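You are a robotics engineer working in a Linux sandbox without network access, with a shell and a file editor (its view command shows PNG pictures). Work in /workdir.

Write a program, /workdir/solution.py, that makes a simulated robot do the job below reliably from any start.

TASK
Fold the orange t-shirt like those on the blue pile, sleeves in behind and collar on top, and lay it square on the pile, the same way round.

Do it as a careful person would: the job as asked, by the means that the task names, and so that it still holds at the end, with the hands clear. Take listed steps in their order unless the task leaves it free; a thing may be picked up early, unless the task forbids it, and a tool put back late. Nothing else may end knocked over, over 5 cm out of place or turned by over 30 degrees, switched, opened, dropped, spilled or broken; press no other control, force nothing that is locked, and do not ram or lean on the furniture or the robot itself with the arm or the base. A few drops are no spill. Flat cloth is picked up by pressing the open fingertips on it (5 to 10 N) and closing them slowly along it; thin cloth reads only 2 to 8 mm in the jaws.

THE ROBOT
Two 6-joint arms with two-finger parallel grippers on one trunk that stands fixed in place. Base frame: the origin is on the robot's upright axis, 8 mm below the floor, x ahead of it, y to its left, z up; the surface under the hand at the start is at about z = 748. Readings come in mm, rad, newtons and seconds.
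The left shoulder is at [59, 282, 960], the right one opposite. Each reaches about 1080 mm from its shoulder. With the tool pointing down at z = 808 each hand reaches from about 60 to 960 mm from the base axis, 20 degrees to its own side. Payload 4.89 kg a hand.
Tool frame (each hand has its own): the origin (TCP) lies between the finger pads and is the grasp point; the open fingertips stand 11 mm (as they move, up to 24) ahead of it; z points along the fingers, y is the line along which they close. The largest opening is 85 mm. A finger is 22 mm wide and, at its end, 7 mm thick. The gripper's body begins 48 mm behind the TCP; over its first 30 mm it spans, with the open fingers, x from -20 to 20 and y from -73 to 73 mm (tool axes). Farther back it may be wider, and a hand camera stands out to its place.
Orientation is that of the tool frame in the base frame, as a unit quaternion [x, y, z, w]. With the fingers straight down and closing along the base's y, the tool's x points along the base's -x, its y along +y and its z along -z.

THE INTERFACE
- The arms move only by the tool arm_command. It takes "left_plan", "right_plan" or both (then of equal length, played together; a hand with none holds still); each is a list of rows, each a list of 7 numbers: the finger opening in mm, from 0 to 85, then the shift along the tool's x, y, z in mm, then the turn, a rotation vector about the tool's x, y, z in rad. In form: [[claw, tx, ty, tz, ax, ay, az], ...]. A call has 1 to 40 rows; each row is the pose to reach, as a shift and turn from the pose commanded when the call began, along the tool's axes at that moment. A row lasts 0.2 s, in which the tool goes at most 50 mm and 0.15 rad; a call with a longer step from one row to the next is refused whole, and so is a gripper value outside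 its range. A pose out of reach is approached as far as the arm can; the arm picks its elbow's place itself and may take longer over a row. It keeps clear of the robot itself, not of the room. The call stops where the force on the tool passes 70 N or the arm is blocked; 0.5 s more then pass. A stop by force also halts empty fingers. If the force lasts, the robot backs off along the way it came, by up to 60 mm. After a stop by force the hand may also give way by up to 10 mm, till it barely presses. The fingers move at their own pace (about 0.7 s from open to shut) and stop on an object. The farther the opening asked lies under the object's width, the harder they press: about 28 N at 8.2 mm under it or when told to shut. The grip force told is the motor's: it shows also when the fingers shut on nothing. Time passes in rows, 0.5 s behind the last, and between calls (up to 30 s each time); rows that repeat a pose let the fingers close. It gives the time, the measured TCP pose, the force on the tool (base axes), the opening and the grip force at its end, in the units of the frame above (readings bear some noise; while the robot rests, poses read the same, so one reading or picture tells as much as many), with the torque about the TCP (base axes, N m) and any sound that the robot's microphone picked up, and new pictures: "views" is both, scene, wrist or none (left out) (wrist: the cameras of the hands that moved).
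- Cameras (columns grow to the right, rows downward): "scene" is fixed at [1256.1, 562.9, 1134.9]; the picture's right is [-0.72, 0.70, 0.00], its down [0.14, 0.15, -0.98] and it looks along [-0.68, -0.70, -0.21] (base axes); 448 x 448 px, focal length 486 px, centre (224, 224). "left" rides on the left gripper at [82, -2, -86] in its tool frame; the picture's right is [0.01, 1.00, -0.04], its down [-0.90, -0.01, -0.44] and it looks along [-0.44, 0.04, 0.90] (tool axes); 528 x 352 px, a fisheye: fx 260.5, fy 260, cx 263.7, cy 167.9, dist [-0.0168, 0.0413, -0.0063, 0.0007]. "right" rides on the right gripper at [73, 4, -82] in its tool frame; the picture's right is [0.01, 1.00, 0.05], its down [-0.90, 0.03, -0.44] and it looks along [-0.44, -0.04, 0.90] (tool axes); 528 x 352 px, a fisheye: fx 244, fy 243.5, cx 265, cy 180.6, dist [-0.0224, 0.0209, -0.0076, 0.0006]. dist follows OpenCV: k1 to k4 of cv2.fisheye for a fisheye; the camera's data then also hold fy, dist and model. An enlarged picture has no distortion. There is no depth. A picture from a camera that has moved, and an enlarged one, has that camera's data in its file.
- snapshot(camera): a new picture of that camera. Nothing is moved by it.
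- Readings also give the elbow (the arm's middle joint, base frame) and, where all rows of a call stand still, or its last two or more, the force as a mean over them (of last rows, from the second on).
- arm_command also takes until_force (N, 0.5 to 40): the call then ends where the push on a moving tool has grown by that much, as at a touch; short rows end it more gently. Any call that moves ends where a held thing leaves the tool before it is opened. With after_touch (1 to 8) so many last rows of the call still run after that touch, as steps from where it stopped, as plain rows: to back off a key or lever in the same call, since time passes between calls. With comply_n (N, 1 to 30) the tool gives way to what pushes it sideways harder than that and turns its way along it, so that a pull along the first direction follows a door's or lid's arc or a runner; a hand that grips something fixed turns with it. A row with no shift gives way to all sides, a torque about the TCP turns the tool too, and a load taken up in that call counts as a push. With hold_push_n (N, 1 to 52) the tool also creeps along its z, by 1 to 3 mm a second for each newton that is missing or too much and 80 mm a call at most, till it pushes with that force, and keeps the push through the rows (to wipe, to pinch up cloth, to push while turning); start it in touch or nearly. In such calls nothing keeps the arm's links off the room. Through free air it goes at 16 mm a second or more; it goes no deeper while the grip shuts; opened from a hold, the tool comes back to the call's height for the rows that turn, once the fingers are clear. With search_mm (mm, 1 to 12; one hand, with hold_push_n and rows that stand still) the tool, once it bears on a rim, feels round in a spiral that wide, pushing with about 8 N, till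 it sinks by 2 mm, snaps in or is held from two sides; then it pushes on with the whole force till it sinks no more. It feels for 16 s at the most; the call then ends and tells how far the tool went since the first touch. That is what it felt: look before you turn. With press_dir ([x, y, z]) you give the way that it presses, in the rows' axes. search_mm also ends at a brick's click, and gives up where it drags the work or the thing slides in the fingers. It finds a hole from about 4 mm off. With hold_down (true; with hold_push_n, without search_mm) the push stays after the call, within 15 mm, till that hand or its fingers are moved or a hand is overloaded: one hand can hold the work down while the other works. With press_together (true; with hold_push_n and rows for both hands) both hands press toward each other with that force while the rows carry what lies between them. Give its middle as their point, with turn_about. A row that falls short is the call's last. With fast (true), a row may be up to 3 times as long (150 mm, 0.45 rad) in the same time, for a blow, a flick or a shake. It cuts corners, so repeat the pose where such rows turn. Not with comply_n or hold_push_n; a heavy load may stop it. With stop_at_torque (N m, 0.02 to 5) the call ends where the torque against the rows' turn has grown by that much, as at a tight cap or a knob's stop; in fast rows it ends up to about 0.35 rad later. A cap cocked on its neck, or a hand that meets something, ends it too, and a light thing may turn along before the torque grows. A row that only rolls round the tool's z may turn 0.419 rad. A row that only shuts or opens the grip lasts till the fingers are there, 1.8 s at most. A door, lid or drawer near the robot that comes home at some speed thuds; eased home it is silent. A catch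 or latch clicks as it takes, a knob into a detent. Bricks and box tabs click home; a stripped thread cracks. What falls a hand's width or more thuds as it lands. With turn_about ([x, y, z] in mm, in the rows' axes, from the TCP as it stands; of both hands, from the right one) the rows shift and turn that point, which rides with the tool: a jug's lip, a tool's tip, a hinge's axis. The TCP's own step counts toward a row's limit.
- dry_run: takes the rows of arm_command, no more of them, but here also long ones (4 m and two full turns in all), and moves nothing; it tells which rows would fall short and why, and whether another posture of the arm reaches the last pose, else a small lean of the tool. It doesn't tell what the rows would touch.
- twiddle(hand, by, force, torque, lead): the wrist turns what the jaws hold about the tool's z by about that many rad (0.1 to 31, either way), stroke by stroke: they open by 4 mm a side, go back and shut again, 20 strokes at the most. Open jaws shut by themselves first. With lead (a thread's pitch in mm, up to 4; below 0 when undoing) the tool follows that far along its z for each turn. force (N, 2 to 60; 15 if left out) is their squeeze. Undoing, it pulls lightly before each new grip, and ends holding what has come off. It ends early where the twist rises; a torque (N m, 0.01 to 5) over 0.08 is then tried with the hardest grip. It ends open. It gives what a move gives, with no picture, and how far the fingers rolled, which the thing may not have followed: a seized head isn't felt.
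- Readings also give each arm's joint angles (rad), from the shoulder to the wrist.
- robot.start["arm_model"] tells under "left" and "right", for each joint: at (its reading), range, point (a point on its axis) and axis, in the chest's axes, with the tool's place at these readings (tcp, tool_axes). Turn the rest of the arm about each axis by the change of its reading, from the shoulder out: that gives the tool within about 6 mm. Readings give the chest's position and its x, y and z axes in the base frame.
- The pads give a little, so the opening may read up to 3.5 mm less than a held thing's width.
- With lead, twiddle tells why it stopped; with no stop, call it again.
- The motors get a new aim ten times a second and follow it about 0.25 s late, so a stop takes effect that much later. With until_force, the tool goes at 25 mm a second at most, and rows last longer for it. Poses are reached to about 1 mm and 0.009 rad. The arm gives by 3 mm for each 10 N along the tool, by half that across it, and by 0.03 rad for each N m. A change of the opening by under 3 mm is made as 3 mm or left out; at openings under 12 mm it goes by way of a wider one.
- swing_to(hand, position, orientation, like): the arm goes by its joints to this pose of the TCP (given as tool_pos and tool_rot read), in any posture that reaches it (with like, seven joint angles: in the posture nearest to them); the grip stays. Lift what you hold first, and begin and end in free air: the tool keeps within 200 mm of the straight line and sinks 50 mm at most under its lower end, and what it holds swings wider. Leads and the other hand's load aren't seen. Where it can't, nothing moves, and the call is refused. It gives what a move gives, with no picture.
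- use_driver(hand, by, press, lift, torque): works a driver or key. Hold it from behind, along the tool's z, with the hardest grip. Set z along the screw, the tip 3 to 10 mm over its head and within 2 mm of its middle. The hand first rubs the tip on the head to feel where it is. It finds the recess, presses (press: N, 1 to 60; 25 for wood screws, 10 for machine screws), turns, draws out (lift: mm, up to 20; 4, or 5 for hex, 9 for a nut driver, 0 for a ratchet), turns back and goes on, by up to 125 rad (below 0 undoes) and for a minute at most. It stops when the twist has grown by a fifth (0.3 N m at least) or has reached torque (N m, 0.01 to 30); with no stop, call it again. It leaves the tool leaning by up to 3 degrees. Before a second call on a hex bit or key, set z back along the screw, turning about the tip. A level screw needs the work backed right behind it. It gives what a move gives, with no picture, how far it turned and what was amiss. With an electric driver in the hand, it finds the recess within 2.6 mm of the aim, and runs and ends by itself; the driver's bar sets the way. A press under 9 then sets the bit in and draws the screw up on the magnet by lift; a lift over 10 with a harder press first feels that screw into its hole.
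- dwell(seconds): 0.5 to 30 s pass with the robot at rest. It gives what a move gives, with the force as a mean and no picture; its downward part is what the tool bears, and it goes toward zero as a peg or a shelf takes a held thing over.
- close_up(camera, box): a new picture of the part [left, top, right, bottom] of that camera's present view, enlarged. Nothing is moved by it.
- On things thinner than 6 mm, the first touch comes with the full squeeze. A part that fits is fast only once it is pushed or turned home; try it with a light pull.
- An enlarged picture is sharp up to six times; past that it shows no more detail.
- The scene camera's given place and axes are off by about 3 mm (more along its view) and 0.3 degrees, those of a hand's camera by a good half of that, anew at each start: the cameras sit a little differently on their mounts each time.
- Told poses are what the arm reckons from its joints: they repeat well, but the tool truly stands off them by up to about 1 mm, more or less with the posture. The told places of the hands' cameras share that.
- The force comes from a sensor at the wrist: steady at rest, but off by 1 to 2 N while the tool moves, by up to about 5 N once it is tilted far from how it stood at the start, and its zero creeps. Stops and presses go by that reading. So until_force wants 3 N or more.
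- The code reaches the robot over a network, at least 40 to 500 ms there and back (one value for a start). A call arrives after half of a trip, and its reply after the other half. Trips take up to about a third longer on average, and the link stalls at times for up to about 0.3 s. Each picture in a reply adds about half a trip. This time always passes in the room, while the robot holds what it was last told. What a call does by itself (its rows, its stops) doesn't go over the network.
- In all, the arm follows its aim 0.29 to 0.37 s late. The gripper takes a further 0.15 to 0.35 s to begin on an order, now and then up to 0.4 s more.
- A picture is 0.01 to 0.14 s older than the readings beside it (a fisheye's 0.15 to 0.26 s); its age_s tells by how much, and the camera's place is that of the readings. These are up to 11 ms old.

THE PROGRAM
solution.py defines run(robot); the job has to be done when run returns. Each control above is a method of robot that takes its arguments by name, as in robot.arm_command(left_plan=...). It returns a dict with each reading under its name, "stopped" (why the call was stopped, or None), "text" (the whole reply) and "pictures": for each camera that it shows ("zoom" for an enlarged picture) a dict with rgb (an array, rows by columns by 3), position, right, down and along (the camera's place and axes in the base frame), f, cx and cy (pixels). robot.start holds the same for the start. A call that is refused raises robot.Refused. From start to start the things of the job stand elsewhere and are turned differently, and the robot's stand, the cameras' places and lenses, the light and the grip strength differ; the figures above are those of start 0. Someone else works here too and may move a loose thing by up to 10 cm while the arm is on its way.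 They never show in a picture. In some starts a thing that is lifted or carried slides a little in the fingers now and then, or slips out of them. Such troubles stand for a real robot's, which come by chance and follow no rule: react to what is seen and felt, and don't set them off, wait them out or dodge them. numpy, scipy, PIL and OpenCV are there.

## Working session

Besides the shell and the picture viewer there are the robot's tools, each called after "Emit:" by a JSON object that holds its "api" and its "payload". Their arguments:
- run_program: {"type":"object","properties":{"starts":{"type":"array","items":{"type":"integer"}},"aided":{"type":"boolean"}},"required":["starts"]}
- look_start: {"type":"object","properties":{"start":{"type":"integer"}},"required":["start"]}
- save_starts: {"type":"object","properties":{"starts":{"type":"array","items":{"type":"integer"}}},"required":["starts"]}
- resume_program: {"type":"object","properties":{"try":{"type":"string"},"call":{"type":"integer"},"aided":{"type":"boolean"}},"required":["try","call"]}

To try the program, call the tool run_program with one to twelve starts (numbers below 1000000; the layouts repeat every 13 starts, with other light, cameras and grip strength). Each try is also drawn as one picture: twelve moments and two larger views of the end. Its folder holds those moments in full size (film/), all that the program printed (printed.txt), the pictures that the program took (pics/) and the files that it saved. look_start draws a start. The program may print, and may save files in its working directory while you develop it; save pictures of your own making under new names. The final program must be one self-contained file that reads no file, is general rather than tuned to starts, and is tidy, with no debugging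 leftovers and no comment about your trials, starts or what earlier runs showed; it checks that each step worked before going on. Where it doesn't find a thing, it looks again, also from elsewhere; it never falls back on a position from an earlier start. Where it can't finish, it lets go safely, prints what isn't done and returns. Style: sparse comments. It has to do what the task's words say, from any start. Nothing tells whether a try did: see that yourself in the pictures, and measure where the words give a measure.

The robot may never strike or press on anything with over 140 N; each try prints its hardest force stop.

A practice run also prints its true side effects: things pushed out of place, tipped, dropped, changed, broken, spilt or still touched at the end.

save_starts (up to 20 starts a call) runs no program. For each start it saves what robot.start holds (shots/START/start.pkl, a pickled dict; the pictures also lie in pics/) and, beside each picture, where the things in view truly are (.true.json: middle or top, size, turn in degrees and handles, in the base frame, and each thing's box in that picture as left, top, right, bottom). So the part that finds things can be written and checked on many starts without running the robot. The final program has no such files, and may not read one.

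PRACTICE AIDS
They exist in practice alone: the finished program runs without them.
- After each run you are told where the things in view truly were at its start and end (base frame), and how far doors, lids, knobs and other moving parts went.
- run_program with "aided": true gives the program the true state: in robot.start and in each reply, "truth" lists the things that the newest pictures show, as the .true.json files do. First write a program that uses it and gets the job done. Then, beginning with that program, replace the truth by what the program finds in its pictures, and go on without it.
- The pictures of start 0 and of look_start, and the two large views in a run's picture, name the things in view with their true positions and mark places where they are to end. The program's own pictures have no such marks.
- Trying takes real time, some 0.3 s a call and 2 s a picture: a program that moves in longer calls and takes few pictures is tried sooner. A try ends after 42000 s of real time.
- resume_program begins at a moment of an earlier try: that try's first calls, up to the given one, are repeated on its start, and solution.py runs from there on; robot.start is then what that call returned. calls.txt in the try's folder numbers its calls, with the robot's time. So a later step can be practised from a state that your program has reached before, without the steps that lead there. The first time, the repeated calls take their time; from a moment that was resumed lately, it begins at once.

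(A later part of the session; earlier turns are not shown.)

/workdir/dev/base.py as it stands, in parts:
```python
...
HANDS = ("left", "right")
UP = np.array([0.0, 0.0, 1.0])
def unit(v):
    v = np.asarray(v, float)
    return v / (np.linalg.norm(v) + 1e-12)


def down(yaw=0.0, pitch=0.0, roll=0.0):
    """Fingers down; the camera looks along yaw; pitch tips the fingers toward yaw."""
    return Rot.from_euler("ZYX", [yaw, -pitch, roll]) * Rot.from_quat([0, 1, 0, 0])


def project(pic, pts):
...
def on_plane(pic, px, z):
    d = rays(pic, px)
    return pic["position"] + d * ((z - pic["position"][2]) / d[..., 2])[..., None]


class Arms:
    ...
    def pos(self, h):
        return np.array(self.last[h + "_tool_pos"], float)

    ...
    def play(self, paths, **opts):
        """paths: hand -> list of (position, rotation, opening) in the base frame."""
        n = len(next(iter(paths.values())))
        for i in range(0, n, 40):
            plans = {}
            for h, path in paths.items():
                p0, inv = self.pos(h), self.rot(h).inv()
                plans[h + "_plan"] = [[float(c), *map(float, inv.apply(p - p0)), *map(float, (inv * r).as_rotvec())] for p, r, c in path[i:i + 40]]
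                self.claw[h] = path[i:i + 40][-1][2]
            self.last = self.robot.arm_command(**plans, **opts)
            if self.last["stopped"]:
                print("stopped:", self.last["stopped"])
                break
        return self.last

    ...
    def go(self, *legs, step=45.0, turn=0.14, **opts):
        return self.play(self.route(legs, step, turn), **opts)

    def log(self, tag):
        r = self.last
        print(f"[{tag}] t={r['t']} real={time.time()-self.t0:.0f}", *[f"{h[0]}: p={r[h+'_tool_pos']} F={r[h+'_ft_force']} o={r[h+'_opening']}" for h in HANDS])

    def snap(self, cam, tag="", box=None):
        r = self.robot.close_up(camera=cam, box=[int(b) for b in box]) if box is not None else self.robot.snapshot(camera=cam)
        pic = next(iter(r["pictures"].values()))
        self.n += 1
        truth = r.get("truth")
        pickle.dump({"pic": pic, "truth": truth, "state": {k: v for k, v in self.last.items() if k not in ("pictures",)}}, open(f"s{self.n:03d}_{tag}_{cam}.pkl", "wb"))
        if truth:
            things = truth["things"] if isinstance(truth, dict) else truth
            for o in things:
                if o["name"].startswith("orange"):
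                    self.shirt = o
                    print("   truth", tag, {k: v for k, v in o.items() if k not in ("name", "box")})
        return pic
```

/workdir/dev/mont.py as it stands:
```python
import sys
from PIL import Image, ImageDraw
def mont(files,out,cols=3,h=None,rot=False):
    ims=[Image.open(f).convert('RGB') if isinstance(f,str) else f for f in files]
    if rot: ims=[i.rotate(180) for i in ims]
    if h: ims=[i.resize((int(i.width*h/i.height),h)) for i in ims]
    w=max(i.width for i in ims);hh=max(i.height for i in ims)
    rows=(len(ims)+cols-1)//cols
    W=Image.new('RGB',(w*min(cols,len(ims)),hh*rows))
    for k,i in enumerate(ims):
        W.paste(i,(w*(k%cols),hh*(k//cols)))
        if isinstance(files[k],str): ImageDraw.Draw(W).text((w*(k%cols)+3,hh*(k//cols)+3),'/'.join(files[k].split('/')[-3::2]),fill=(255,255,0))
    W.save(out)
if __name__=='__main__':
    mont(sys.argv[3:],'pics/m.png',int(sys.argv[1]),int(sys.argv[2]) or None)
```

View /workdir/pics/m.png

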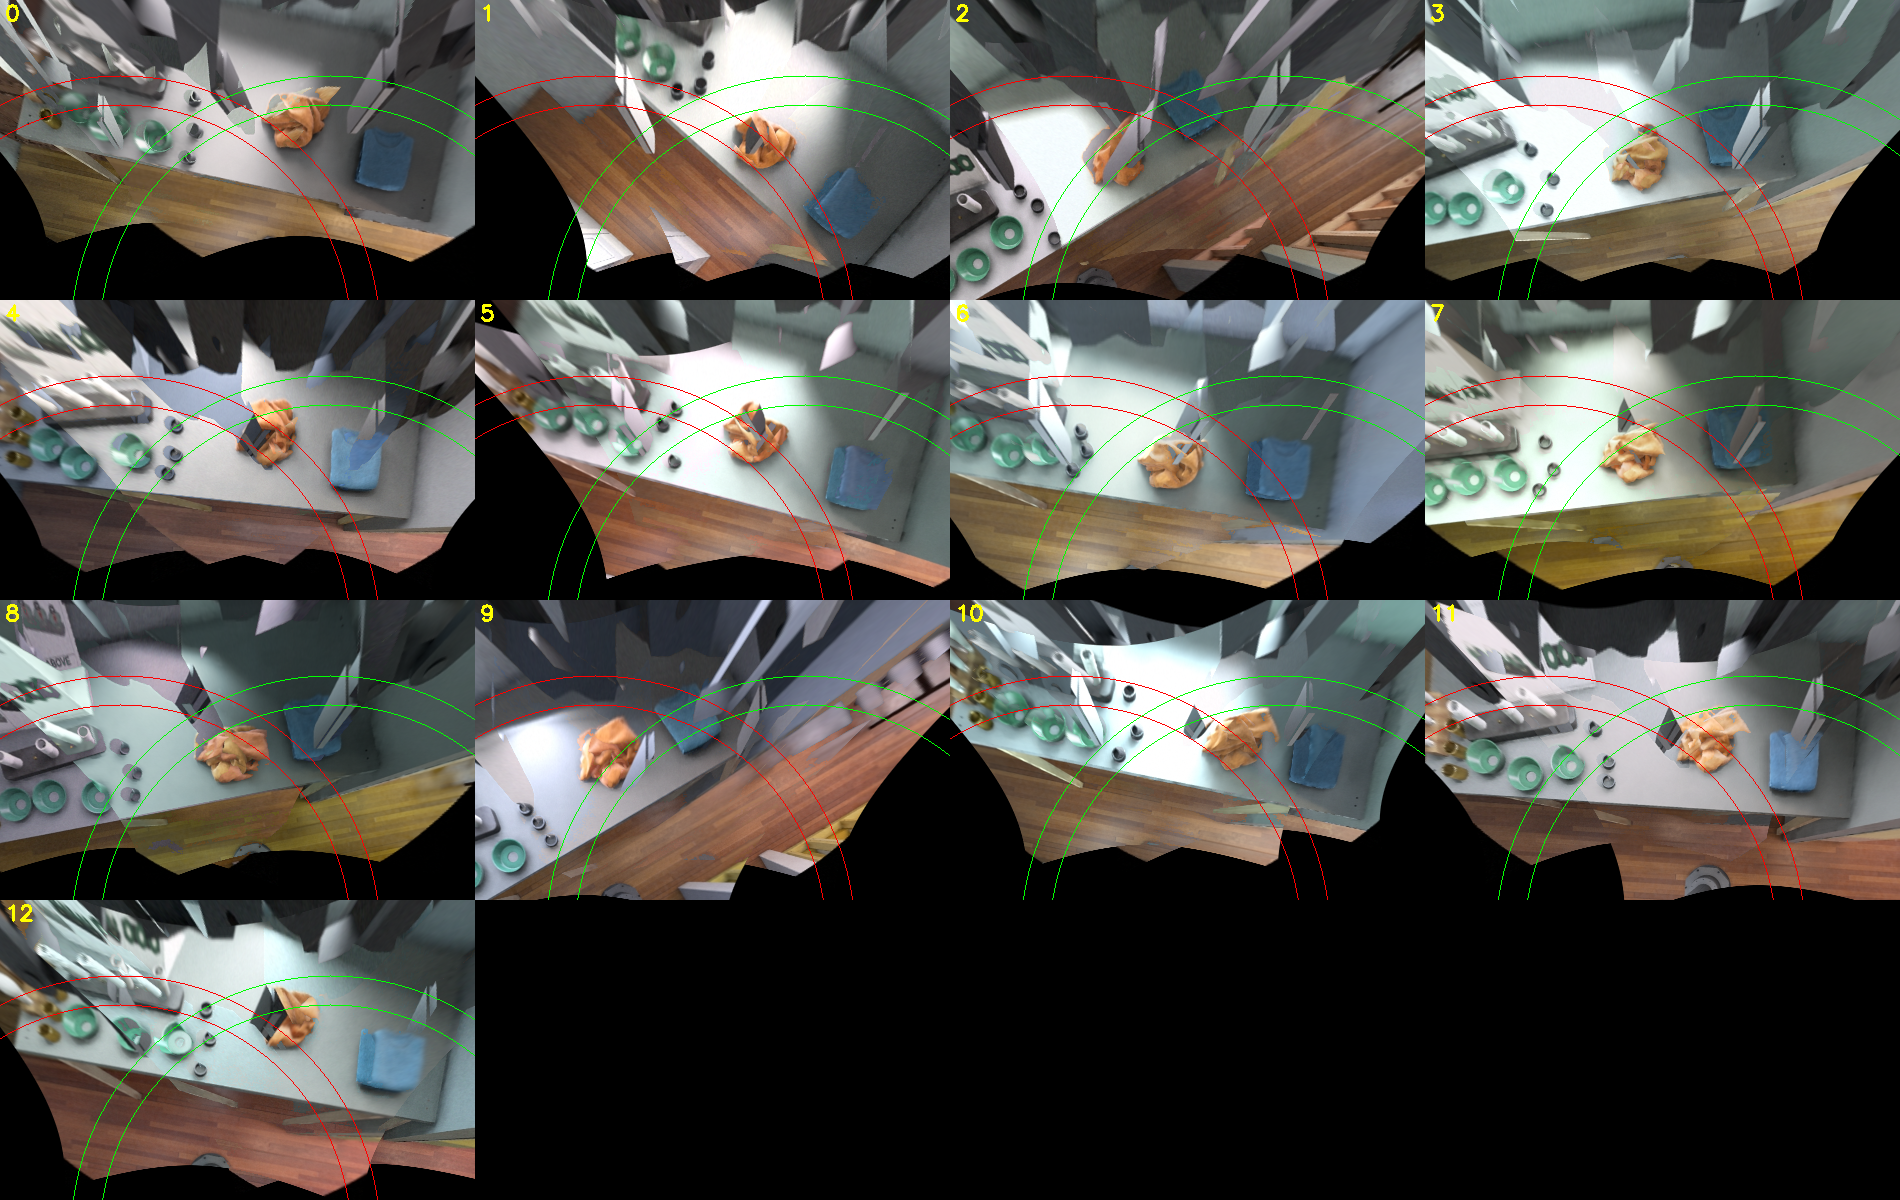

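Emit:
{"api": "save_starts", "payload": {"starts": [13,16,19,29,32,42,45,55,58,68]}}

```text
shots/13: start.pkl, pics/000_scene.true.json, pics/000_right.true.json, pics/000_left.true.json
shots/16: start.pkl, pics/000_scene.true.json, pics/000_right.true.json, pics/000_left.true.json
shots/19: start.pkl, pics/000_scene.true.json, pics/000_right.true.json, pics/000_left.true.json
shots/29: start.pkl, pics/000_scene.true.json, pics/000_right.true.json, pics/000_left.true.json
shots/32: start.pkl, pics/000_scene.true.json, pics/000_right.true.json, pics/000_left.true.json
shots/42: start.pkl, pics/000_scene.true.json, pics/000_right.true.json, pics/000_left.true.json
shots/45: start.pkl, pics/000_scene.true.json, pics/000_right.true.json, pics/000_left.true.json
shots/55: start.pkl, pics/000_scene.true.json, pics/000_right.true.json, pics/000_left.true.json
shots/58: start.pkl, pics/000_scene.true.json, pics/000_right.true.json, pics/000_left.true.json
shots/68: start.pkl, pics/000_scene.true.json, pics/000_right.true.json, pics/000_left.true.json
```

```bash
cd /workdir && python3 -c "
import pickle,json,numpy as np
for i in [0,13,3,16,29,42,55,68,6,19,32,45,58]:
    d=pickle.load(open(f'shots/{i}/start.pkl','rb'))
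    print(i,d['left_tool_pos'],d['right_tool_pos'],d['pictures']['scene']['position'],[ (d['pictures'][c]['f'],(d['pictures'][c]['position']-d[c+'_tool_pos']).round().tolist(),d['pictures'][c]['along'].round(2).tolist()) for c in ('left','right')])
    seen={}
    for c in ['scene','left','right']:
        t=json.load(open(f'shots/{i}/pics/000_{c}.true.json'))
        for o in t['things']:
            if 'shirt' in str(o): seen[o['name'],tuple(o['centre'])]={k:v for k,v in o.items() if k in('centre','own_corners','size','yaw','foot_top_z')}
    for v in seen.values(): print('   ',list(v.values()))
"
```

```text
0 [653.4, 282.1, 962.1] [652.8, -281.9, 1068.0] [1256.1  562.9 1134.9] [(260.5, [-83.0, -3.0, 86.0], [0.44, 0.04, -0.9]), (244.0, [-72.0, 4.0, 82.0], [0.44, -0.05, -0.9])]
    [[906.0, -282.0, 774.0], [[920.0, -295.0, 749.0], [911.0, -229.0, 749.0], [904.0, -187.0, 753.0], [938.0, -375.0, 749.0]]]
    [[751.0, -605.0, 779.0], [189.0, 229.0, 21.0], -101.0, [769.0, 789.0]]
13 [466.0, 87.0, 1112.8] [653.0, -282.1, 1067.5] [ 994.   580.2 1129.2] [(235.0, [-84.0, 4.0, 83.0], [0.47, -0.03, -0.88]), (228.9, [-72.0, -1.0, 82.0], [0.38, -0.03, -0.92])]
    [[906.0, -282.0, 774.0], [[920.0, -295.0, 749.0], [911.0, -229.0, 749.0], [904.0, -187.0, 753.0], [938.0, -375.0, 749.0]]]
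    [[751.0, -605.0, 779.0], [189.0, 229.0, 21.0], -101.0, [769.0, 789.0]]
3 [617.2, 262.9, 1109.0] [536.7, -162.4, 1040.7] [ 891.7  728.3 1093.9] [(226.2, [-75.0, -3.0, 82.0], [0.42, 0.06, -0.91]), (245.8, [-74.0, -6.0, 82.0], [0.48, 0.06, -0.88])]
    [[759.0, 43.0, 773.0], [[778.0, 43.0, 748.0], [728.0, 87.0, 748.0], [695.0, 114.0, 752.0], [845.0, -5.0, 748.0]]]
    [[845.0, -293.0, 778.0], [189.0, 229.0, 21.0], -78.0, [768.0, 789.0]]
    [[857.0, -299.0, 757.0], [189.0, 229.0, 21.0], -81.0, [745.0, 769.0]]
16 [605.2, 273.6, 1092.4] [546.3, -126.2, 1071.2] [ 220.8  646.6 1089.2] [(238.7, [-82.0, -0.0, 84.0], [0.44, -0.07, -0.9]), (237.4, [-78.0, -2.0, 83.0], [0.43, 0.05, -0.9])]
    [[759.0, 43.0, 773.0], [[778.0, 43.0, 748.0], [728.0, 87.0, 748.0], [695.0, 114.0, 752.0], [845.0, -5.0, 748.0]]]
29 [504.8, 244.5, 1086.1] [688.0, -228.4, 1014.1] [ 643.4  725.8 1248.5] [(250.3, [-76.0, -3.0, 87.0], [0.49, -0.05, -0.87]), (241.7, [-75.0, 0.0, 84.0], [0.44, 0.04, -0.9])]
    [[759.0, 43.0, 773.0], [[778.0, 43.0, 748.0], [728.0, 87.0, 748.0], [695.0, 114.0, 752.0], [845.0, -5.0, 748.0]]]
    [[845.0, -293.0, 778.0], [189.0, 229.0, 21.0], -78.0, [768.0, 789.0]]
    [[857.0, -299.0, 757.0], [189.0, 229.0, 21.0], -81.0, [745.0, 769.0]]
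42 [538.0, 304.2, 1095.1] [578.5, -194.2, 1002.2] [  60.4  967.8 1169.2] [(238.5, [-76.0, -2.0, 84.0], [0.36, 0.03, -0.93]), (237.2, [-80.0, -3.0, 83.0], [0.38, 0.04, -0.92])]
    [[759.0, 43.0, 773.0], [[778.0, 43.0, 748.0], [728.0, 87.0, 748.0], [695.0, 114.0, 752.0], [845.0, -5.0, 748.0]]]
    [[845.0, -293.0, 778.0], [189.0, 229.0, 21.0], -78.0, [768.0, 789.0]]
    [[857.0, -299.0, 757.0], [189.0, 229.0, 21.0], -81.0, [745.0, 769.0]]
55 [507.8, 333.6, 1028.4] [546.0, -125.8, 1102.6] [ 671.4  873.9 1108.4] [(235.9, [-76.0, -6.0, 84.0], [0.42, 0.06, -0.9]), (262.3, [-79.0, -0.0, 86.0], [0.47, 0.03, -0.88])]
    [[759.0, 43.0, 773.0], [[778.0, 43.0, 748.0], [728.0, 87.0, 748.0], [695.0, 114.0, 752.0], [845.0, -5.0, 748.0]]]
68 [635.0, 430.9, 1018.9] [634.9, -190.3, 1036.5] [1021.4  810.  1099. ] [(226.5, [-84.0, -4.0, 85.0], [0.46, -0.01, -0.89]), (233.4, [-76.0, 3.0, 84.0], [0.47, -0.06, -0.88])]
    [[759.0, 43.0, 773.0], [[778.0, 43.0, 748.0], [728.0, 87.0, 748.0], [695.0, 114.0, 752.0], [845.0, -5.0, 748.0]]]
    [[845.0, -293.0, 778.0], [189.0, 229.0, 21.0], -78.0, [768.0, 789.0]]
    [[857.0, -299.0, 757.0], [189.0, 229.0, 21.0], -81.0, [745.0, 769.0]]
6 [516.0, 219.0, 1091.9] [617.6, -308.8, 1078.7] [ 261.3  617.7 1095.5] [(227.2, [-78.0, -1.0, 87.0], [0.48, -0.06, -0.87]), (236.4, [-74.0, -6.0, 82.0], [0.5, 0.07, -0.86])]
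    [[749.0, 13.0, 767.0], [[763.0, 0.0, 743.0], [752.0, 66.0, 743.0], [744.0, 107.0, 747.0], [785.0, -79.0, 742.0]]]
    [[714.0, -375.0, 773.0], [189.0, 229.0, 21.0], -98.0, [762.0, 783.0]]
    [[724.0, -384.0, 751.0], [189.0, 229.0, 21.0], -100.0, [739.0, 764.0]]
19 [695.8, 328.7, 1047.9] [644.3, -342.9, 1082.2] [ -72.1 -835.  1273.1] [(232.8, [-84.0, -7.0, 85.0], [0.36, 0.06, -0.93]), (248.7, [-75.0, -5.0, 85.0], [0.37, 0.06, -0.93])]
    [[749.0, 13.0, 767.0], [[763.0, 0.0, 743.0], [752.0, 66.0, 743.0], [744.0, 107.0, 747.0], [785.0, -79.0, 742.0]]]
    [[714.0, -375.0, 773.0], [189.0, 229.0, 21.0], -98.0, [762.0, 783.0]]
    [[724.0, -384.0, 751.0], [189.0, 229.0, 21.0], -100.0, [739.0, 764.0]]
32 [659.1, 268.6, 1004.7] [520.5, -208.4, 1043.8] [  88.7  846.7 1335.7] [(229.2, [-75.0, -4.0, 85.0], [0.42, 0.0, -0.91]), (247.7, [-77.0, 5.0, 85.0], [0.42, 0.02, -0.91])]
    [[749.0, 13.0, 767.0], [[763.0, 0.0, 743.0], [752.0, 66.0, 743.0], [744.0, 107.0, 747.0], [785.0, -79.0, 742.0]]]
    [[714.0, -375.0, 773.0], [189.0, 229.0, 21.0], -98.0, [762.0, 783.0]]
    [[724.0, -384.0, 751.0], [189.0, 229.0, 21.0], -100.0, [739.0, 764.0]]
45 [626.1, 269.9, 1086.9] [581.7, -324.1, 1001.0] [ 984.3  653.6 1173.9] [(261.6, [-80.0, -1.0, 81.0], [0.38, -0.04, -0.92]), (246.4, [-80.0, 5.0, 85.0], [0.41, 0.02, -0.91])]
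    [[749.0, 13.0, 767.0], [[763.0, 0.0, 743.0], [752.0, 66.0, 743.0], [744.0, 107.0, 747.0], [785.0, -79.0, 742.0]]]
    [[714.0, -375.0, 773.0], [189.0, 229.0, 21.0], -98.0, [762.0, 783.0]]
    [[724.0, -384.0, 751.0], [189.0, 229.0, 21.0], -100.0, [739.0, 764.0]]
58 [597.4, 239.1, 1038.2] [606.5, -274.4, 1031.3] [ 464.9  673.7 1073.8] [(254.9, [-80.0, -5.0, 82.0], [0.4, -0.01, -0.92]), (231.6, [-76.0, -1.0, 85.0], [0.36, 0.03, -0.93])]
    [[749.0, 13.0, 767.0], [[763.0, 0.0, 743.0], [752.0, 66.0, 743.0], [744.0, 107.0, 747.0], [785.0, -79.0, 742.0]]]
    [[714.0, -375.0, 773.0], [189.0, 229.0, 21.0], -98.0, [762.0, 783.0]]
    [[724.0, -384.0, 751.0], [189.0, 229.0, 21.0], -100.0, [739.0, 764.0]]
```

```bash
cd /workdir && cat >> dev/base.py <<'EOF'


BASE = {"left": np.array([60.0, 420.0, 960.0]), "right": np.array([60.0, -420.0, 960.0])}
SIDE = {"left": 1.0, "right": -1.0}
OTHER = {"left": "right", "right": "left"}


def heading(h, p):
    d = np.asarray(p, float)[:2] - BASE[h][:2]
    return np.arctan2(d[1], d[0]) + SIDE[h] * np.arcsin(min(1.0, 138.0 / np.linalg.norm(d)))


def stretch_of(h, p, r):
    """Distance from the shoulder to the wrist (817 at most), and the sine of the wrist's bend."""
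    z = r.apply(UP)
    w = np.asarray(p, float) - 242.0 * z
    a = heading(h, w)
    n = np.array([-np.sin(a), np.cos(a), 0.0])
    axis = np.cross(z, n)
    d = w - 100.0 * unit(axis) - BASE[h]
    return np.linalg.norm(d - n * (d @ n)), np.linalg.norm(axis)


def outward(h, p, pitch, spin=0.0):
    return down(heading(h, p), pitch) * Rot.from_rotvec([0, 0, -spin])


def reaching(h, p, yaw=None, pitch=0.0):
    spin = 0.0 if yaw is None else yaw - heading(h, p)
    best = None
    for t in np.arange(pitch, 1.7, 0.04):
        r = outward(h, p, t, spin)
        d = stretch_of(h, p, r)[0]
        if d < 800:
            return r
        if best is None or d < best[0]:
            best = (d, r)
    return best[1]


def at(h, p, yaw=None, pitch=0.0, claw=None):
    return {h: (np.asarray(p, float), reaching(h, p, yaw, pitch), claw)}
EOF
python3 - <<'EOF'
import re
s=open('/workdir/dev/base.py').read()
s=s.replace('''            if self.last["stopped"]:
                print("stopped:", self.last["stopped"])''','''            for line in self.last["text"].split("\\n"):
                if "out of reach" in line or "sound" in line or "heard" in line:
                    print("  !", line[:200])
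            if self.last["stopped"]:
                print("stopped:", self.last["stopped"][:150])''')
s=s.replace('''{k: v for k, v in o.items() if k not in ("name", "box")})''','''np.array(o["own_corners"]).astype(int).tolist(), o["neck"], o["lies_open"], o["top_z"])''')
open('/workdir/dev/base.py','w').write(s)
EOF
cat > dev/e2.py <<'EOF'

ZT = 745.0
U = np.array([np.cos(0.22), np.sin(0.22), 0.0])
V = np.array([-U[1], U[0], 0.0])
E = np.array([590.0, 60.0, ZT])


def T(u, v, z):
    return E + u * U + v * V + z * UP


def pinch(A, pts, opening=40, z0=45, push=7):
    A.go({k: v for h, (p, yaw) in pts.items() for k, v in at(h, [p[0], p[1], ZT + 130], yaw, 0, opening).items()},
         {h: ([p[0], p[1], ZT + z0],) for h, (p, yaw) in pts.items()})
    A.go({**{h: () for h in pts}, "rows": 8}, {**{h: (None, None, 0) for h in pts}, "rows": 6, "ramp": True}, hold_push_n=push)
    A.log("pinched")


def survey(A, tag):
    A.go({h: (A.pos(h) + 80 * UP, None, 85) for h in HANDS},
         {**at("left", T(100, 160, 420), 0.0, 0.1), **at("right", T(100, -200, 420), 0.4, 0.1)})
    for h in HANDS:
        p = A.snap(h, tag)
    u, v = project(p, T(200, 0, 0))
    A.snap(h, tag + "z", [max(0, u - 150), 0, min(528, u + 150), 300])
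    A.log(tag)


def spread_and_lay(A, w0, w1):
    A.go({**at("left", T(40, w0 / 2, 480), None, 0.9), **at("right", T(40, -w0 / 2, 480), None, 0.9)})
    A.log("both up")
    A.go({"left": (T(40, w1 / 2, 480),), "right": (T(40, -w1 / 2, 480),)}, step=10, until_force=4)
    A.log("taut")
    w = np.linalg.norm(A.pos("left") - A.pos("right")) - 15
    print("width", w + 15)
    for c in ("scene", "left", "right"):
        A.snap(c, "taut")
    def both(u, z, pitch):
        return {**at("left", T(u, w / 2, z), None, pitch), **at("right", T(u, -w / 2, z), None, pitch)}
    A.go(both(-80, 450, 0.6), both(-80, 120, 0.2), both(50, 60, 0.2), both(390, 50, 0.2), both(390, 30, 0.2))
    A.log("laid")
    A.go({h: (None, None, 50) for h in HANDS})
    survey(A, "laid")


def air_grasp(A, h, p):
    r = outward(h, p, 1.1)
    z = r.apply(UP)
    A.go({h: (p - 120 * z, r, 85)}, {h: (p,), "step": 30})
    A.snap(h, "pregrasp")
    A.go({h: (None, None, 0)})
    A.log("air grasp")


def run(robot):
    A = Arms(robot)
    variant = {617: 0, 605: 1, 504: 2}[int(A.pos("left")[0])]
    c = np.array([759.0, 43, ZT])
    if variant == 2:
        pinch(A, {"left": ([740, 140], -0.3)}, 50, 50)
        A.go(at("left", T(150, 170, 150), -0.3))
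        A.snap("right", "one")
        p = np.array(A.shirt["own_corners"][3])
        pinch(A, {"right": (p, 0.5)}, 50, 50)
        spread_and_lay(A, 250, 480)
        return
    A.go({**at("left", c + 110 * UP, None, 0, 40), **at("right", T(-100, -350, 200), None, 0.9)}, {"left": (c + 60 * UP,)})
    A.go({"left": (None, None, 0)})
    A.log("shut")
    if variant == 1:
        A.go(at("left", T(150, -150, 400), None, 0.6))
        A.snap("right", "hang"); A.snap("scene", "hang")
        A.go(at("left", T(150, -150, 280), None, 0.4), at("left", T(150, 130, 50)))
        A.go({"left": (None, None, 50)})
        survey(A, "line")
        oc = np.array(A.shirt["own_corners"]); ce = np.array(A.shirt["centre"])
        p = oc[3] + 15 * unit(ce - oc[3])
        pinch(A, {"left": (p, None)})
        A.go({"left": (A.pos("left") + 100 * UP,), **at("right", T(-100, -350, 300), None, 1.2)}, at("left", T(150, -100, 620), None, 1.2))
        A.snap("right", "hang"); A.snap("scene", "hang")
        A.go(at("left", T(150, -200, 540), None, 0.9), at("left", T(150, 230, 50)))
        A.go({"left": (None, None, 50)})
        survey(A, "line2")
        return
    A.go(at("left", T(100, 0, 480), None, 1.1), {"left": (), "rows": 4})
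    A.snap("right", "hang")
    oc = np.array(A.shirt["own_corners"])
    air_grasp(A, "right", oc[np.argmin(oc[:, 2])] + 15 * UP)
    A.go({"left": (None, None, 85)})
    A.go(at("left", T(-100, 330, 480), None, 1.1), {**at("right", T(100, 0, 660), None, 1.1), **at("left", T(-150, 300, 330), None, 1.3)}, {"left": (), "rows": 4})
    A.log("hang2")
    A.snap("left", "hang2"); A.snap("left", "hang2z", [88, 0, 440, 352]); A.snap("scene", "hang2"); A.snap("right", "hang2")
    oc = np.array(A.shirt["own_corners"])
    air_grasp(A, "left", oc[np.argmin(oc[:2, 2])] + 5 * UP)
    spread_and_lay(A, 220, 400)
EOF
cat dev/base.py dev/e2.py > solution.py; python3 -c "
import sys; sys.path.insert(0,'dev')
from base import *
print(stretch_of('left',[708.1,43.5,1228.6],down(0)), heading('left',[708.1,43.5]))"
```

```text
(np.float64(816.1569628321442), np.float64(1.0)) -0.3411052265193075
```

Emit:
{"api": "run_program", "payload": {"starts": [3,16,29], "aided": true}}

```text
start 3: the program ran to its end; ended at 46 s after 27 calls; force stops 0; side effects: none; picture: runs/005_start3/film.png
truly, at the start (base frame, mm): orange t-shirt middle [759.0, 43.0, 773.0], its own corners (two of the hem, then the upper outer ends) [[778.0, 43.0, 748.0], [728.0, 87.0, 748.0], [695.0, 114.0, 752.0], [845.0, -5.0, 748.0]], the middle of its top edge [722.0, 152.0, 748.0], 24% lying open; shade ring middle [687.0, 388.0, 756.0], turned -22.0 degrees; shade ring middle [565.0, 413.0, 756.0], turned 20.0 degrees; folded blue t-shirt middle [845.0, -293.0, 778.0], turned -78.0 degrees; folded blue t-shirt middle [857.0, -299.0, 757.0], turned -81.0 degrees
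truly, at the end (base frame, mm): orange t-shirt middle [968.0, 153.0, 763.0], its own corners (two of the hem, then the upper outer ends) [[997.0, 230.0, 773.0], [1015.0, 18.0, 794.0], [1061.0, 24.0, 792.0], [792.0, 238.0, 764.0]], the middle of its top edge [975.0, 265.0, 778.0], 37% lying open; shade ring middle [687.0, 388.0, 756.0], turned -22.0 degrees; folded blue t-shirt middle [845.0, -293.0, 778.0], turned -78.0 degrees
5, -2.3] o=3.5 r: p=[720.0, 38.5, 963.9] F=[-3.1, -3.1, -1.4] o=3.5
  ! left hand out of reach, approached as far as the arm can: row 17 (row 17: the arm would meet the robot's body; short by 18.0 mm and 0.017 rad)
[hang2] t=24.4 real=166 l: p=[392.4, 333.9, 1121.5] F=[3.2, -0.2, 0.1] o=84.8 r: p=[694.0, 73.5, 1316.3] F=[-2.8, -3.9, -2.7] o=3.5
   truth hang2 [[696, 61, 1094], [685, 70, 1298], [676, 66, 1320], [702, 145, 940]] [620.0, 56.0, 1147.0] 0.13 1359.0
   truth hang2z [[694, 60, 1094], [685, 70, 1297], [676, 66, 1320], [703, 148, 940]] [620.0, 57.0, 1147.0] 0.13 1359.0
   truth hang2 [[689, 58, 1095], [685, 70, 1297], [676, 66, 1320], [704, 143, 940]] [620.0, 56.0, 1147.0] 0.13 1359.0
   truth hang2 [[689, 58, 1095], [685, 70, 1297], [676, 66, 1320], [705, 139, 940]] [619.0, 54.0, 1148.0] 0.13 1359.0
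   truth pregrasp [[690, 64, 1094], [685, 70, 1297], [676, 66, 1320], [755, 117, 933]] [645.0, 45.0, 1139.0] 0.12 1356.0
[air grasp] t=31.2 real=244 l: p=[688.2, 57.8, 1101.0] F=[1.4, 0.4, -0.7] o=3.5 r: p=[694.1, 73.5, 1316.0] F=[-3.1, -3.1, -2.9] o=3.5
[both up] t=32.9 real=273 l: p=[605.8, 175.5, 1224.2] F=[2.9, -3.6, -1.8] o=3.5 r: p=[653.4, -37.6, 1225.1] F=[-3.1, 1.4, -0.7] o=3.5
stopped: stopped in row 2 (right hand): the force on the tool changed by as much as was asked; the commanded pose now lies on the row's line, as far along as t
[taut] t=34.2 real=291 l: p=[603.7, 182.3, 1224.9] F=[2.3, -5.8, -2.5] o=3.5 r: p=[654.3, -44.5, 1224.8] F=[-3.9, 3.2, -0.6] o=3.5
width 232.37600994939214
   truth taut [[610, 180, 1215], [642, -47, 1209], [637, -50, 1232], [609, 168, 1037]] [586.0, 183.0, 1259.0] 0.2 1273.0
   truth taut [[610, 180, 1215], [642, -47, 1209], [637, -50, 1232], [607, 168, 1037]] [586.0, 183.0, 1259.0] 0.19 1273.0
   truth taut [[610, 180, 1215], [642, -47, 1208], [637, -50, 1232], [607, 167, 1037]] [586.0, 183.0, 1258.0] 0.19 1273.0
[laid] t=40.4 real=372 l: p=[948.6, 250.5, 777.2] F=[-0.4, -3.5, 4.4] o=3.5 r: p=[994.7, 36.0, 776.8] F=[-4.4, 1.1, 3.5] o=3.5
   truth laid [[997, 230, 773], [1015, 18, 794], [1061, 24, 792], [792, 238, 764]] [975.0, 265.0, 778.0] 0.37 807.0
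   truth laid [[997, 230, 773], [1015, 18, 794], [1061, 24, 792], [792, 238, 764]] [975.0, 265.0, 778.0] 0.37 807.0
   truth laidz [[997, 230, 773], [1015, 18, 794], [1061, 24, 792], [792, 238, 764]] [975.0, 265.0, 778.0] 0.37 807.0
[laid] t=45.5 real=410 l: p=[654.9, 236.3, 1165.3] F=[0.1, -0.3, -0.3] o=85.2 r: p=[729.2, -111.8, 1162.5] F=[-0.1, -0.5, 0.3] o=85.2

start 16: the program ran to its end; ended at 51 s after 22 calls; force stops 0; side effects: none; picture: runs/005_start16/film.png
truly, at the start (base frame, mm): orange t-shirt middle [759.0, 43.0, 773.0], its own corners (two of the hem, then the upper outer ends) [[778.0, 43.0, 748.0], [728.0, 87.0, 748.0], [695.0, 114.0, 752.0], [845.0, -5.0, 748.0]], the middle of its top edge [722.0, 152.0, 748.0], 24% lying open; shade ring middle [687.0, 388.0, 756.0], turned -22.0 degrees; shade ring middle [565.0, 413.0, 756.0], turned 20.0 degrees; enamel shade middle [648.0, 552.0, 760.0], turned 16.0 degrees; shade ring middle [801.0, 478.0, 756.0], turned -45.0 degrees
truly, at the end (base frame, mm): orange t-shirt middle [687.0, 220.0, 769.0], its own corners (two of the hem, then the upper outer ends) [[767.0, 248.0, 749.0], [735.0, 215.0, 767.0], [795.0, 118.0, 755.0], [708.0, 314.0, 777.0]], the middle of its top edge [739.0, 122.0, 754.0], 24% lying open; shade ring middle [687.0, 388.0, 756.0], turned -22.0 degrees; folded blue t-shirt middle [845.0, -293.0, 778.0], turned -78.0 degrees
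[shut] t=7.0 real=44 l: p=[758.7, 42.7, 804.9] F=[0.8, 0.1, 0.4] o=4.3 r: p=[568.8, -303.4, 945.1] F=[-0.4, 1.9, -0.5] o=85.2
   truth hang [[832, -88, 894], [816, -48, 879], [777, -42, 904], [858, -37, 990]] [756.0, -26.0, 981.0] 0.13 1149.0
   truth hang [[834, -111, 898], [822, -72, 879], [784, -60, 902], [862, -54, 989]] [761.0, -30.0, 979.0] 0.14 1149.0
   truth line [[782, -21, 769], [769, -14, 749], [744, 29, 748], [827, 96, 748]] [647.0, 151.0, 749.0] 0.28 803.0
   truth line [[782, -21, 769], [769, -14, 749], [744, 29, 748], [827, 96, 748]] [647.0, 151.0, 749.0] 0.28 803.0
   truth linez [[782, -21, 769], [769, -14, 749], [744, 29, 748], [827, 96, 748]] [647.0, 151.0, 749.0] 0.28 803.0
[line] t=18.6 real=137 l: p=[652.7, 237.4, 1165.3] F=[0.2, 0.0, -0.9] o=85.2 r: p=[731.8, -112.2, 1164.2] F=[-0.2, -0.4, -0.2] o=85.2
[pinched] t=32.8 real=264 l: p=[813.7, 99.2, 776.9] F=[1.2, 0.9, 7.7] o=8.8 r: p=[731.8, -112.6, 1164.2] F=[0.5, 0.1, -0.3] o=85.2
   truth hang [[856, -39, 1281], [829, -17, 1241], [857, -32, 1119], [790, -14, 1368]] [823.0, -34.0, 1115.0] 0.12 1381.0
   truth hang [[856, -41, 1282], [829, -21, 1242], [859, -42, 1121], [790, -14, 1368]] [825.0, -42.0, 1117.0] 0.12 1381.0
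   truth line2 [[767, 248, 749], [735, 215, 767], [795, 118, 755], [708, 314, 777]] [739.0, 122.0, 754.0] 0.24 804.0
   truth line2 [[767, 248, 749], [735, 215, 767], [795, 118, 755], [708, 314, 777]] [739.0, 122.0, 754.0] 0.24 804.0
   truth line2z [[767, 248, 749], [735, 215, 767], [795, 118, 755], [708, 314, 777]] [739.0, 122.0, 754.0] 0.24 804.0
[line2] t=49.2 real=407 l: p=[651.6, 236.8, 1164.6] F=[0.5, -0.1, -0.7] o=85.2 r: p=[730.7, -113.1, 1164.5] F=[0.3, -0.3, 0.0] o=85.2

start 29: the program ran to its end; ended at 43 s after 17 calls; force stops 0; side effects: none; picture: runs/005_start29/film.png
truly, at the start (base frame, mm): orange t-shirt middle [759.0, 43.0, 773.0], its own corners (two of the hem, then the upper outer ends) [[778.0, 43.0, 748.0], [728.0, 87.0, 748.0], [695.0, 114.0, 752.0], [845.0, -5.0, 748.0]], the middle of its top edge [722.0, 152.0, 748.0], 24% lying open; folded blue t-shirt middle [845.0, -293.0, 778.0], turned -78.0 degrees; folded blue t-shirt middle [857.0, -299.0, 757.0], turned -81.0 degrees; shade ring middle [565.0, 413.0, 756.0], turned 20.0 degrees; shade ring middle [687.0, 388.0, 756.0], turned -22.0 degrees
truly, at the end (base frame, mm): orange t-shirt middle [868.0, 153.0, 755.0], its own corners (two of the hem, then the upper outer ends) [[752.0, -35.0, 751.0], [640.0, 180.0, 757.0], [760.0, 241.0, 767.0], [1005.0, 29.0, 755.0]], the middle of its top edge [949.0, 262.0, 755.0], 57% lying open; shade ring middle [687.0, 388.0, 756.0], turned -22.0 degrees; folded blue t-shirt middle [845.0, -293.0, 778.0], turned -78.0 degrees; shade ring middle [565.0, 413.0, 756.0], turned 20.0 degrees
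[pinched] t=8.5 real=57 l: p=[740.6, 139.5, 775.9] F=[-1.2, -1.3, 7.7] o=4.3 r: p=[687.8, -228.4, 1014.2] F=[0.0, -0.4, 0.2] o=85.0
   truth one [[737, 156, 748], [670, 138, 748], [594, 177, 754], [822, 175, 748]] [672.0, 268.0, 868.0] 0.3 905.0
[pinched] t=23.7 real=233 l: p=[698.2, 258.4, 891.6] F=[0.8, -0.3, -1.3] o=4.3 r: p=[829.0, 179.8, 775.7] F=[-2.6, 1.2, 7.9] o=7.4
[both up] t=26.9 real=283 l: p=[602.1, 185.8, 1224.6] F=[0.9, -17.9, -1.8] o=5.1 r: p=[654.0, -47.7, 1220.3] F=[-5.9, 20.0, 0.0] o=4.3
stopped: stopped in row 2 (left hand): the force on the tool changed by as much as was asked; the commanded pose now lies on the row's line, as far along as th
[taut] t=28.2 real=297 l: p=[600.9, 185.2, 1225.5] F=[0.6, -13.2, -0.7] o=4.7 r: p=[652.6, -46.7, 1221.0] F=[-5.0, 13.8, -0.6] o=4.3
width 237.63575067737597
   truth taut [[640, -38, 944], [626, 161, 884], [649, 203, 1002], [662, -43, 1203]] [602.0, 184.0, 1188.0] 0.14 1242.0
   truth taut [[642, -38, 944], [630, 151, 884], [638, 210, 1003], [662, -43, 1203]] [602.0, 184.0, 1188.0] 0.14 1242.0
   truth taut [[641, -38, 944], [621, 157, 884], [646, 207, 1003], [662, -43, 1202]] [602.0, 184.0, 1188.0] 0.14 1242.0
[laid] t=34.5 real=370 l: p=[949.6, 258.3, 779.4] F=[1.2, -15.5, 1.0] o=5.1 r: p=[996.8, 24.9, 776.6] F=[-4.0, 17.2, 1.8] o=4.3
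   truth laid [[752, -35, 751], [640, 180, 757], [760, 241, 767], [1005, 29, 755]] [949.0, 262.0, 755.0] 0.57 792.0
   truth laid [[752, -35, 751], [640, 180, 757], [760, 241, 767], [1005, 29, 755]] [949.0, 262.0, 755.0] 0.57 792.0
   truth laidz [[752, -35, 751], [640, 180, 757], [760, 241, 767], [1005, 29, 755]] [949.0, 262.0, 755.0] 0.57 792.0
[laid] t=42.0 real=415 l: p=[656.1, 234.4, 1159.6] F=[-0.4, 0.0, -0.6] o=85.0 r: p=[734.6, -109.7, 1162.5] F=[-0.3, 0.1, -0.8] o=85.0
```

```bash
cd /workdir && cat > dev/show.py <<'EOF'
import sys,glob,pickle
sys.path.insert(0,'/workdir/dev')
from PIL import Image, ImageDraw
from mont import mont
# usage: show.py cols h pattern...
ims=[]
for pat in sys.argv[3:]:
    for f in sorted(glob.glob('/workdir/runs/'+pat+'.pkl')):
        d=pickle.load(open(f,'rb'));im=Image.fromarray(d['pic']['rgb'])
        if 'scene' not in f: im=im.rotate(180)
        h=int(sys.argv[2]);im=im.resize((int(im.width*h/im.height),h),Image.LANCZOS)
        if im.width>h*1.2: x=(im.width-int(h*1.2))//2; im=im.crop((x,0,x+int(h*1.2),h))
        ImageDraw.Draw(im).text((3,3),f[14:-4],fill=(255,255,0),stroke_width=1,stroke_fill=(0,0,0));ims.append(im)
mont(ims,'/workdir/pics/m.png',int(sys.argv[1]))
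EOF
python3 dev/show.py 4 330 '005_start3/*hang2*' '005_start3/*pregrasp*' '005_start3/*z_right' '005_start16/*hang*' '005_start16/*z_*' '005_start29/*taut_[sl]*' '005_start29/*z_*'
```

```text
(no output)
```

View /workdir/pics/m.png

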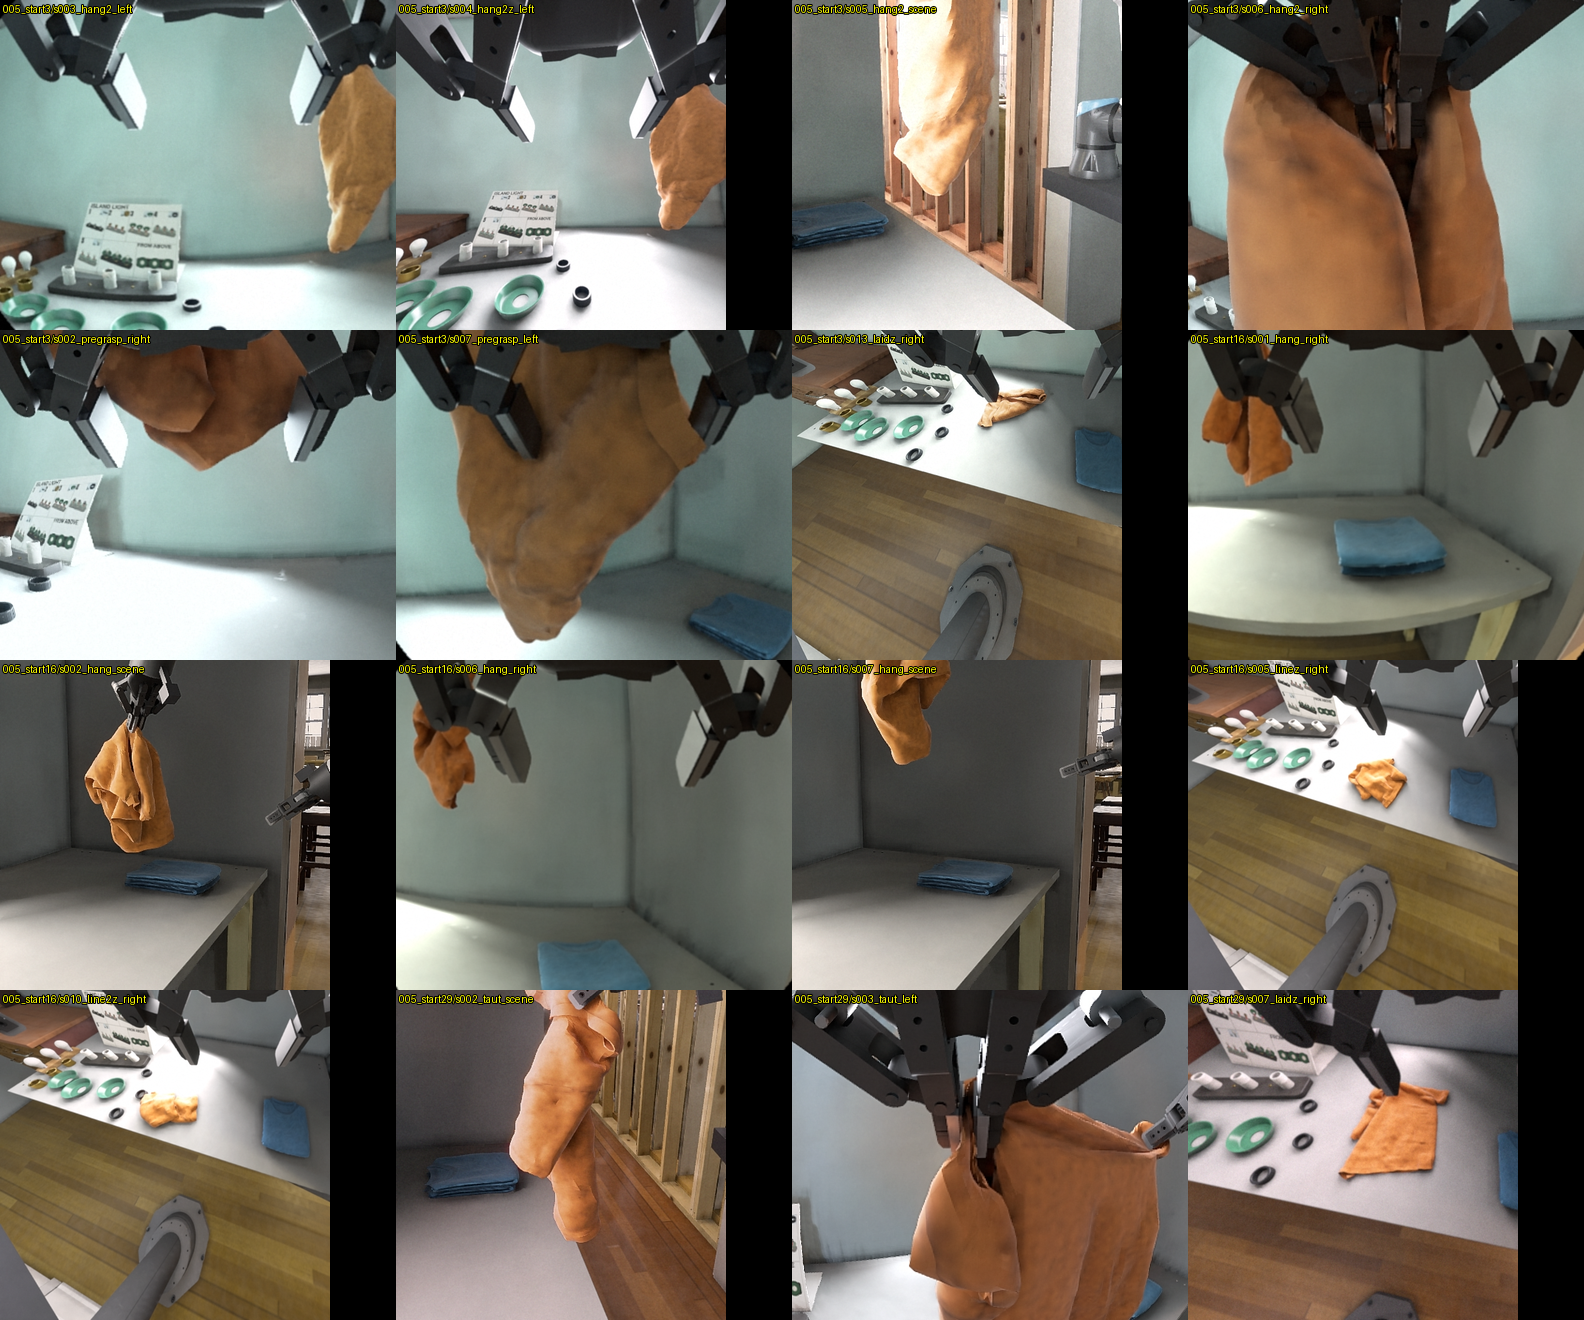

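```bash
cd /workdir && cat > dev/top.py <<'EOF'
import sys,glob,pickle
sys.path.insert(0,'/workdir/dev')
from base import *
from PIL import Image, ImageDraw
from mont import mont
# usage: top.py cols px zt pattern...
def topview(d,zt,px,span=600,c=None):
    sh=None
    if d.get('truth'):
        th=d['truth']['things'] if isinstance(d['truth'],dict) else d['truth']
        sh=[o for o in th if o['name'].startswith('orange')]
        sh=sh[0] if sh else None
    if c is None: c=sh['centre']
    g=(np.arange(px)-px/2)*span/px
    X,Y=np.meshgrid(c[0]-g,c[1]-g,indexing='ij')
    uv=project(d['pic'],np.stack([X,Y,X*0+zt],-1)).astype(np.float32)
    im=cv2.remap(d['pic']['rgb'],uv[...,0],uv[...,1],cv2.INTER_CUBIC)
    if sh:
        for k,p in enumerate(sh['own_corners']+[sh['neck']]):
            q=on_plane(d['pic'],project(d['pic'],p),zt)
            u=(int(px/2-(q[1]-c[1])*px/span),int(px/2-(q[0]-c[0])*px/span))
            cv2.circle(im,u,3,(0,0,255),-1);cv2.putText(im,'HhSsN'[k],(u[0]+4,u[1]),0,0.45,(0,0,255),1)
    return Image.fromarray(im)
if __name__=='__main__':
    ims=[]
    for pat in sys.argv[4:]:
        for f in sorted(glob.glob('/workdir/runs/'+pat+'.pkl')):
            d=pickle.load(open(f,'rb'))
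            im=topview(d,float(sys.argv[3]),int(sys.argv[2]))
            ImageDraw.Draw(im).text((3,3),f[14:-4],fill=(255,255,0),stroke_width=1,stroke_fill=(0,0,0));ims.append(im)
    mont(ims,'/workdir/pics/m.png',int(sys.argv[1]))
EOF
python3 dev/top.py 3 500 750 '005_start29/*laidz*' '005_start3/*laidz*' '005_start16/*linez*'; cat runs/005_start29/calls.txt
```

```text
1 2.8 s arm_command
2 8.5 s arm_command
3 10.1 s arm_command
4 10.3 s snapshot
5 13.6 s arm_command
6 23.7 s arm_command
7 26.9 s arm_command
8 28.2 s arm_command
9 28.3 s snapshot
10 28.6 s snapshot
11 28.8 s snapshot
12 34.5 s arm_command
13 37.9 s arm_command
14 42.0 s arm_command
15 42.2 s snapshot
16 42.4 s snapshot
17 42.6 s close_up
```

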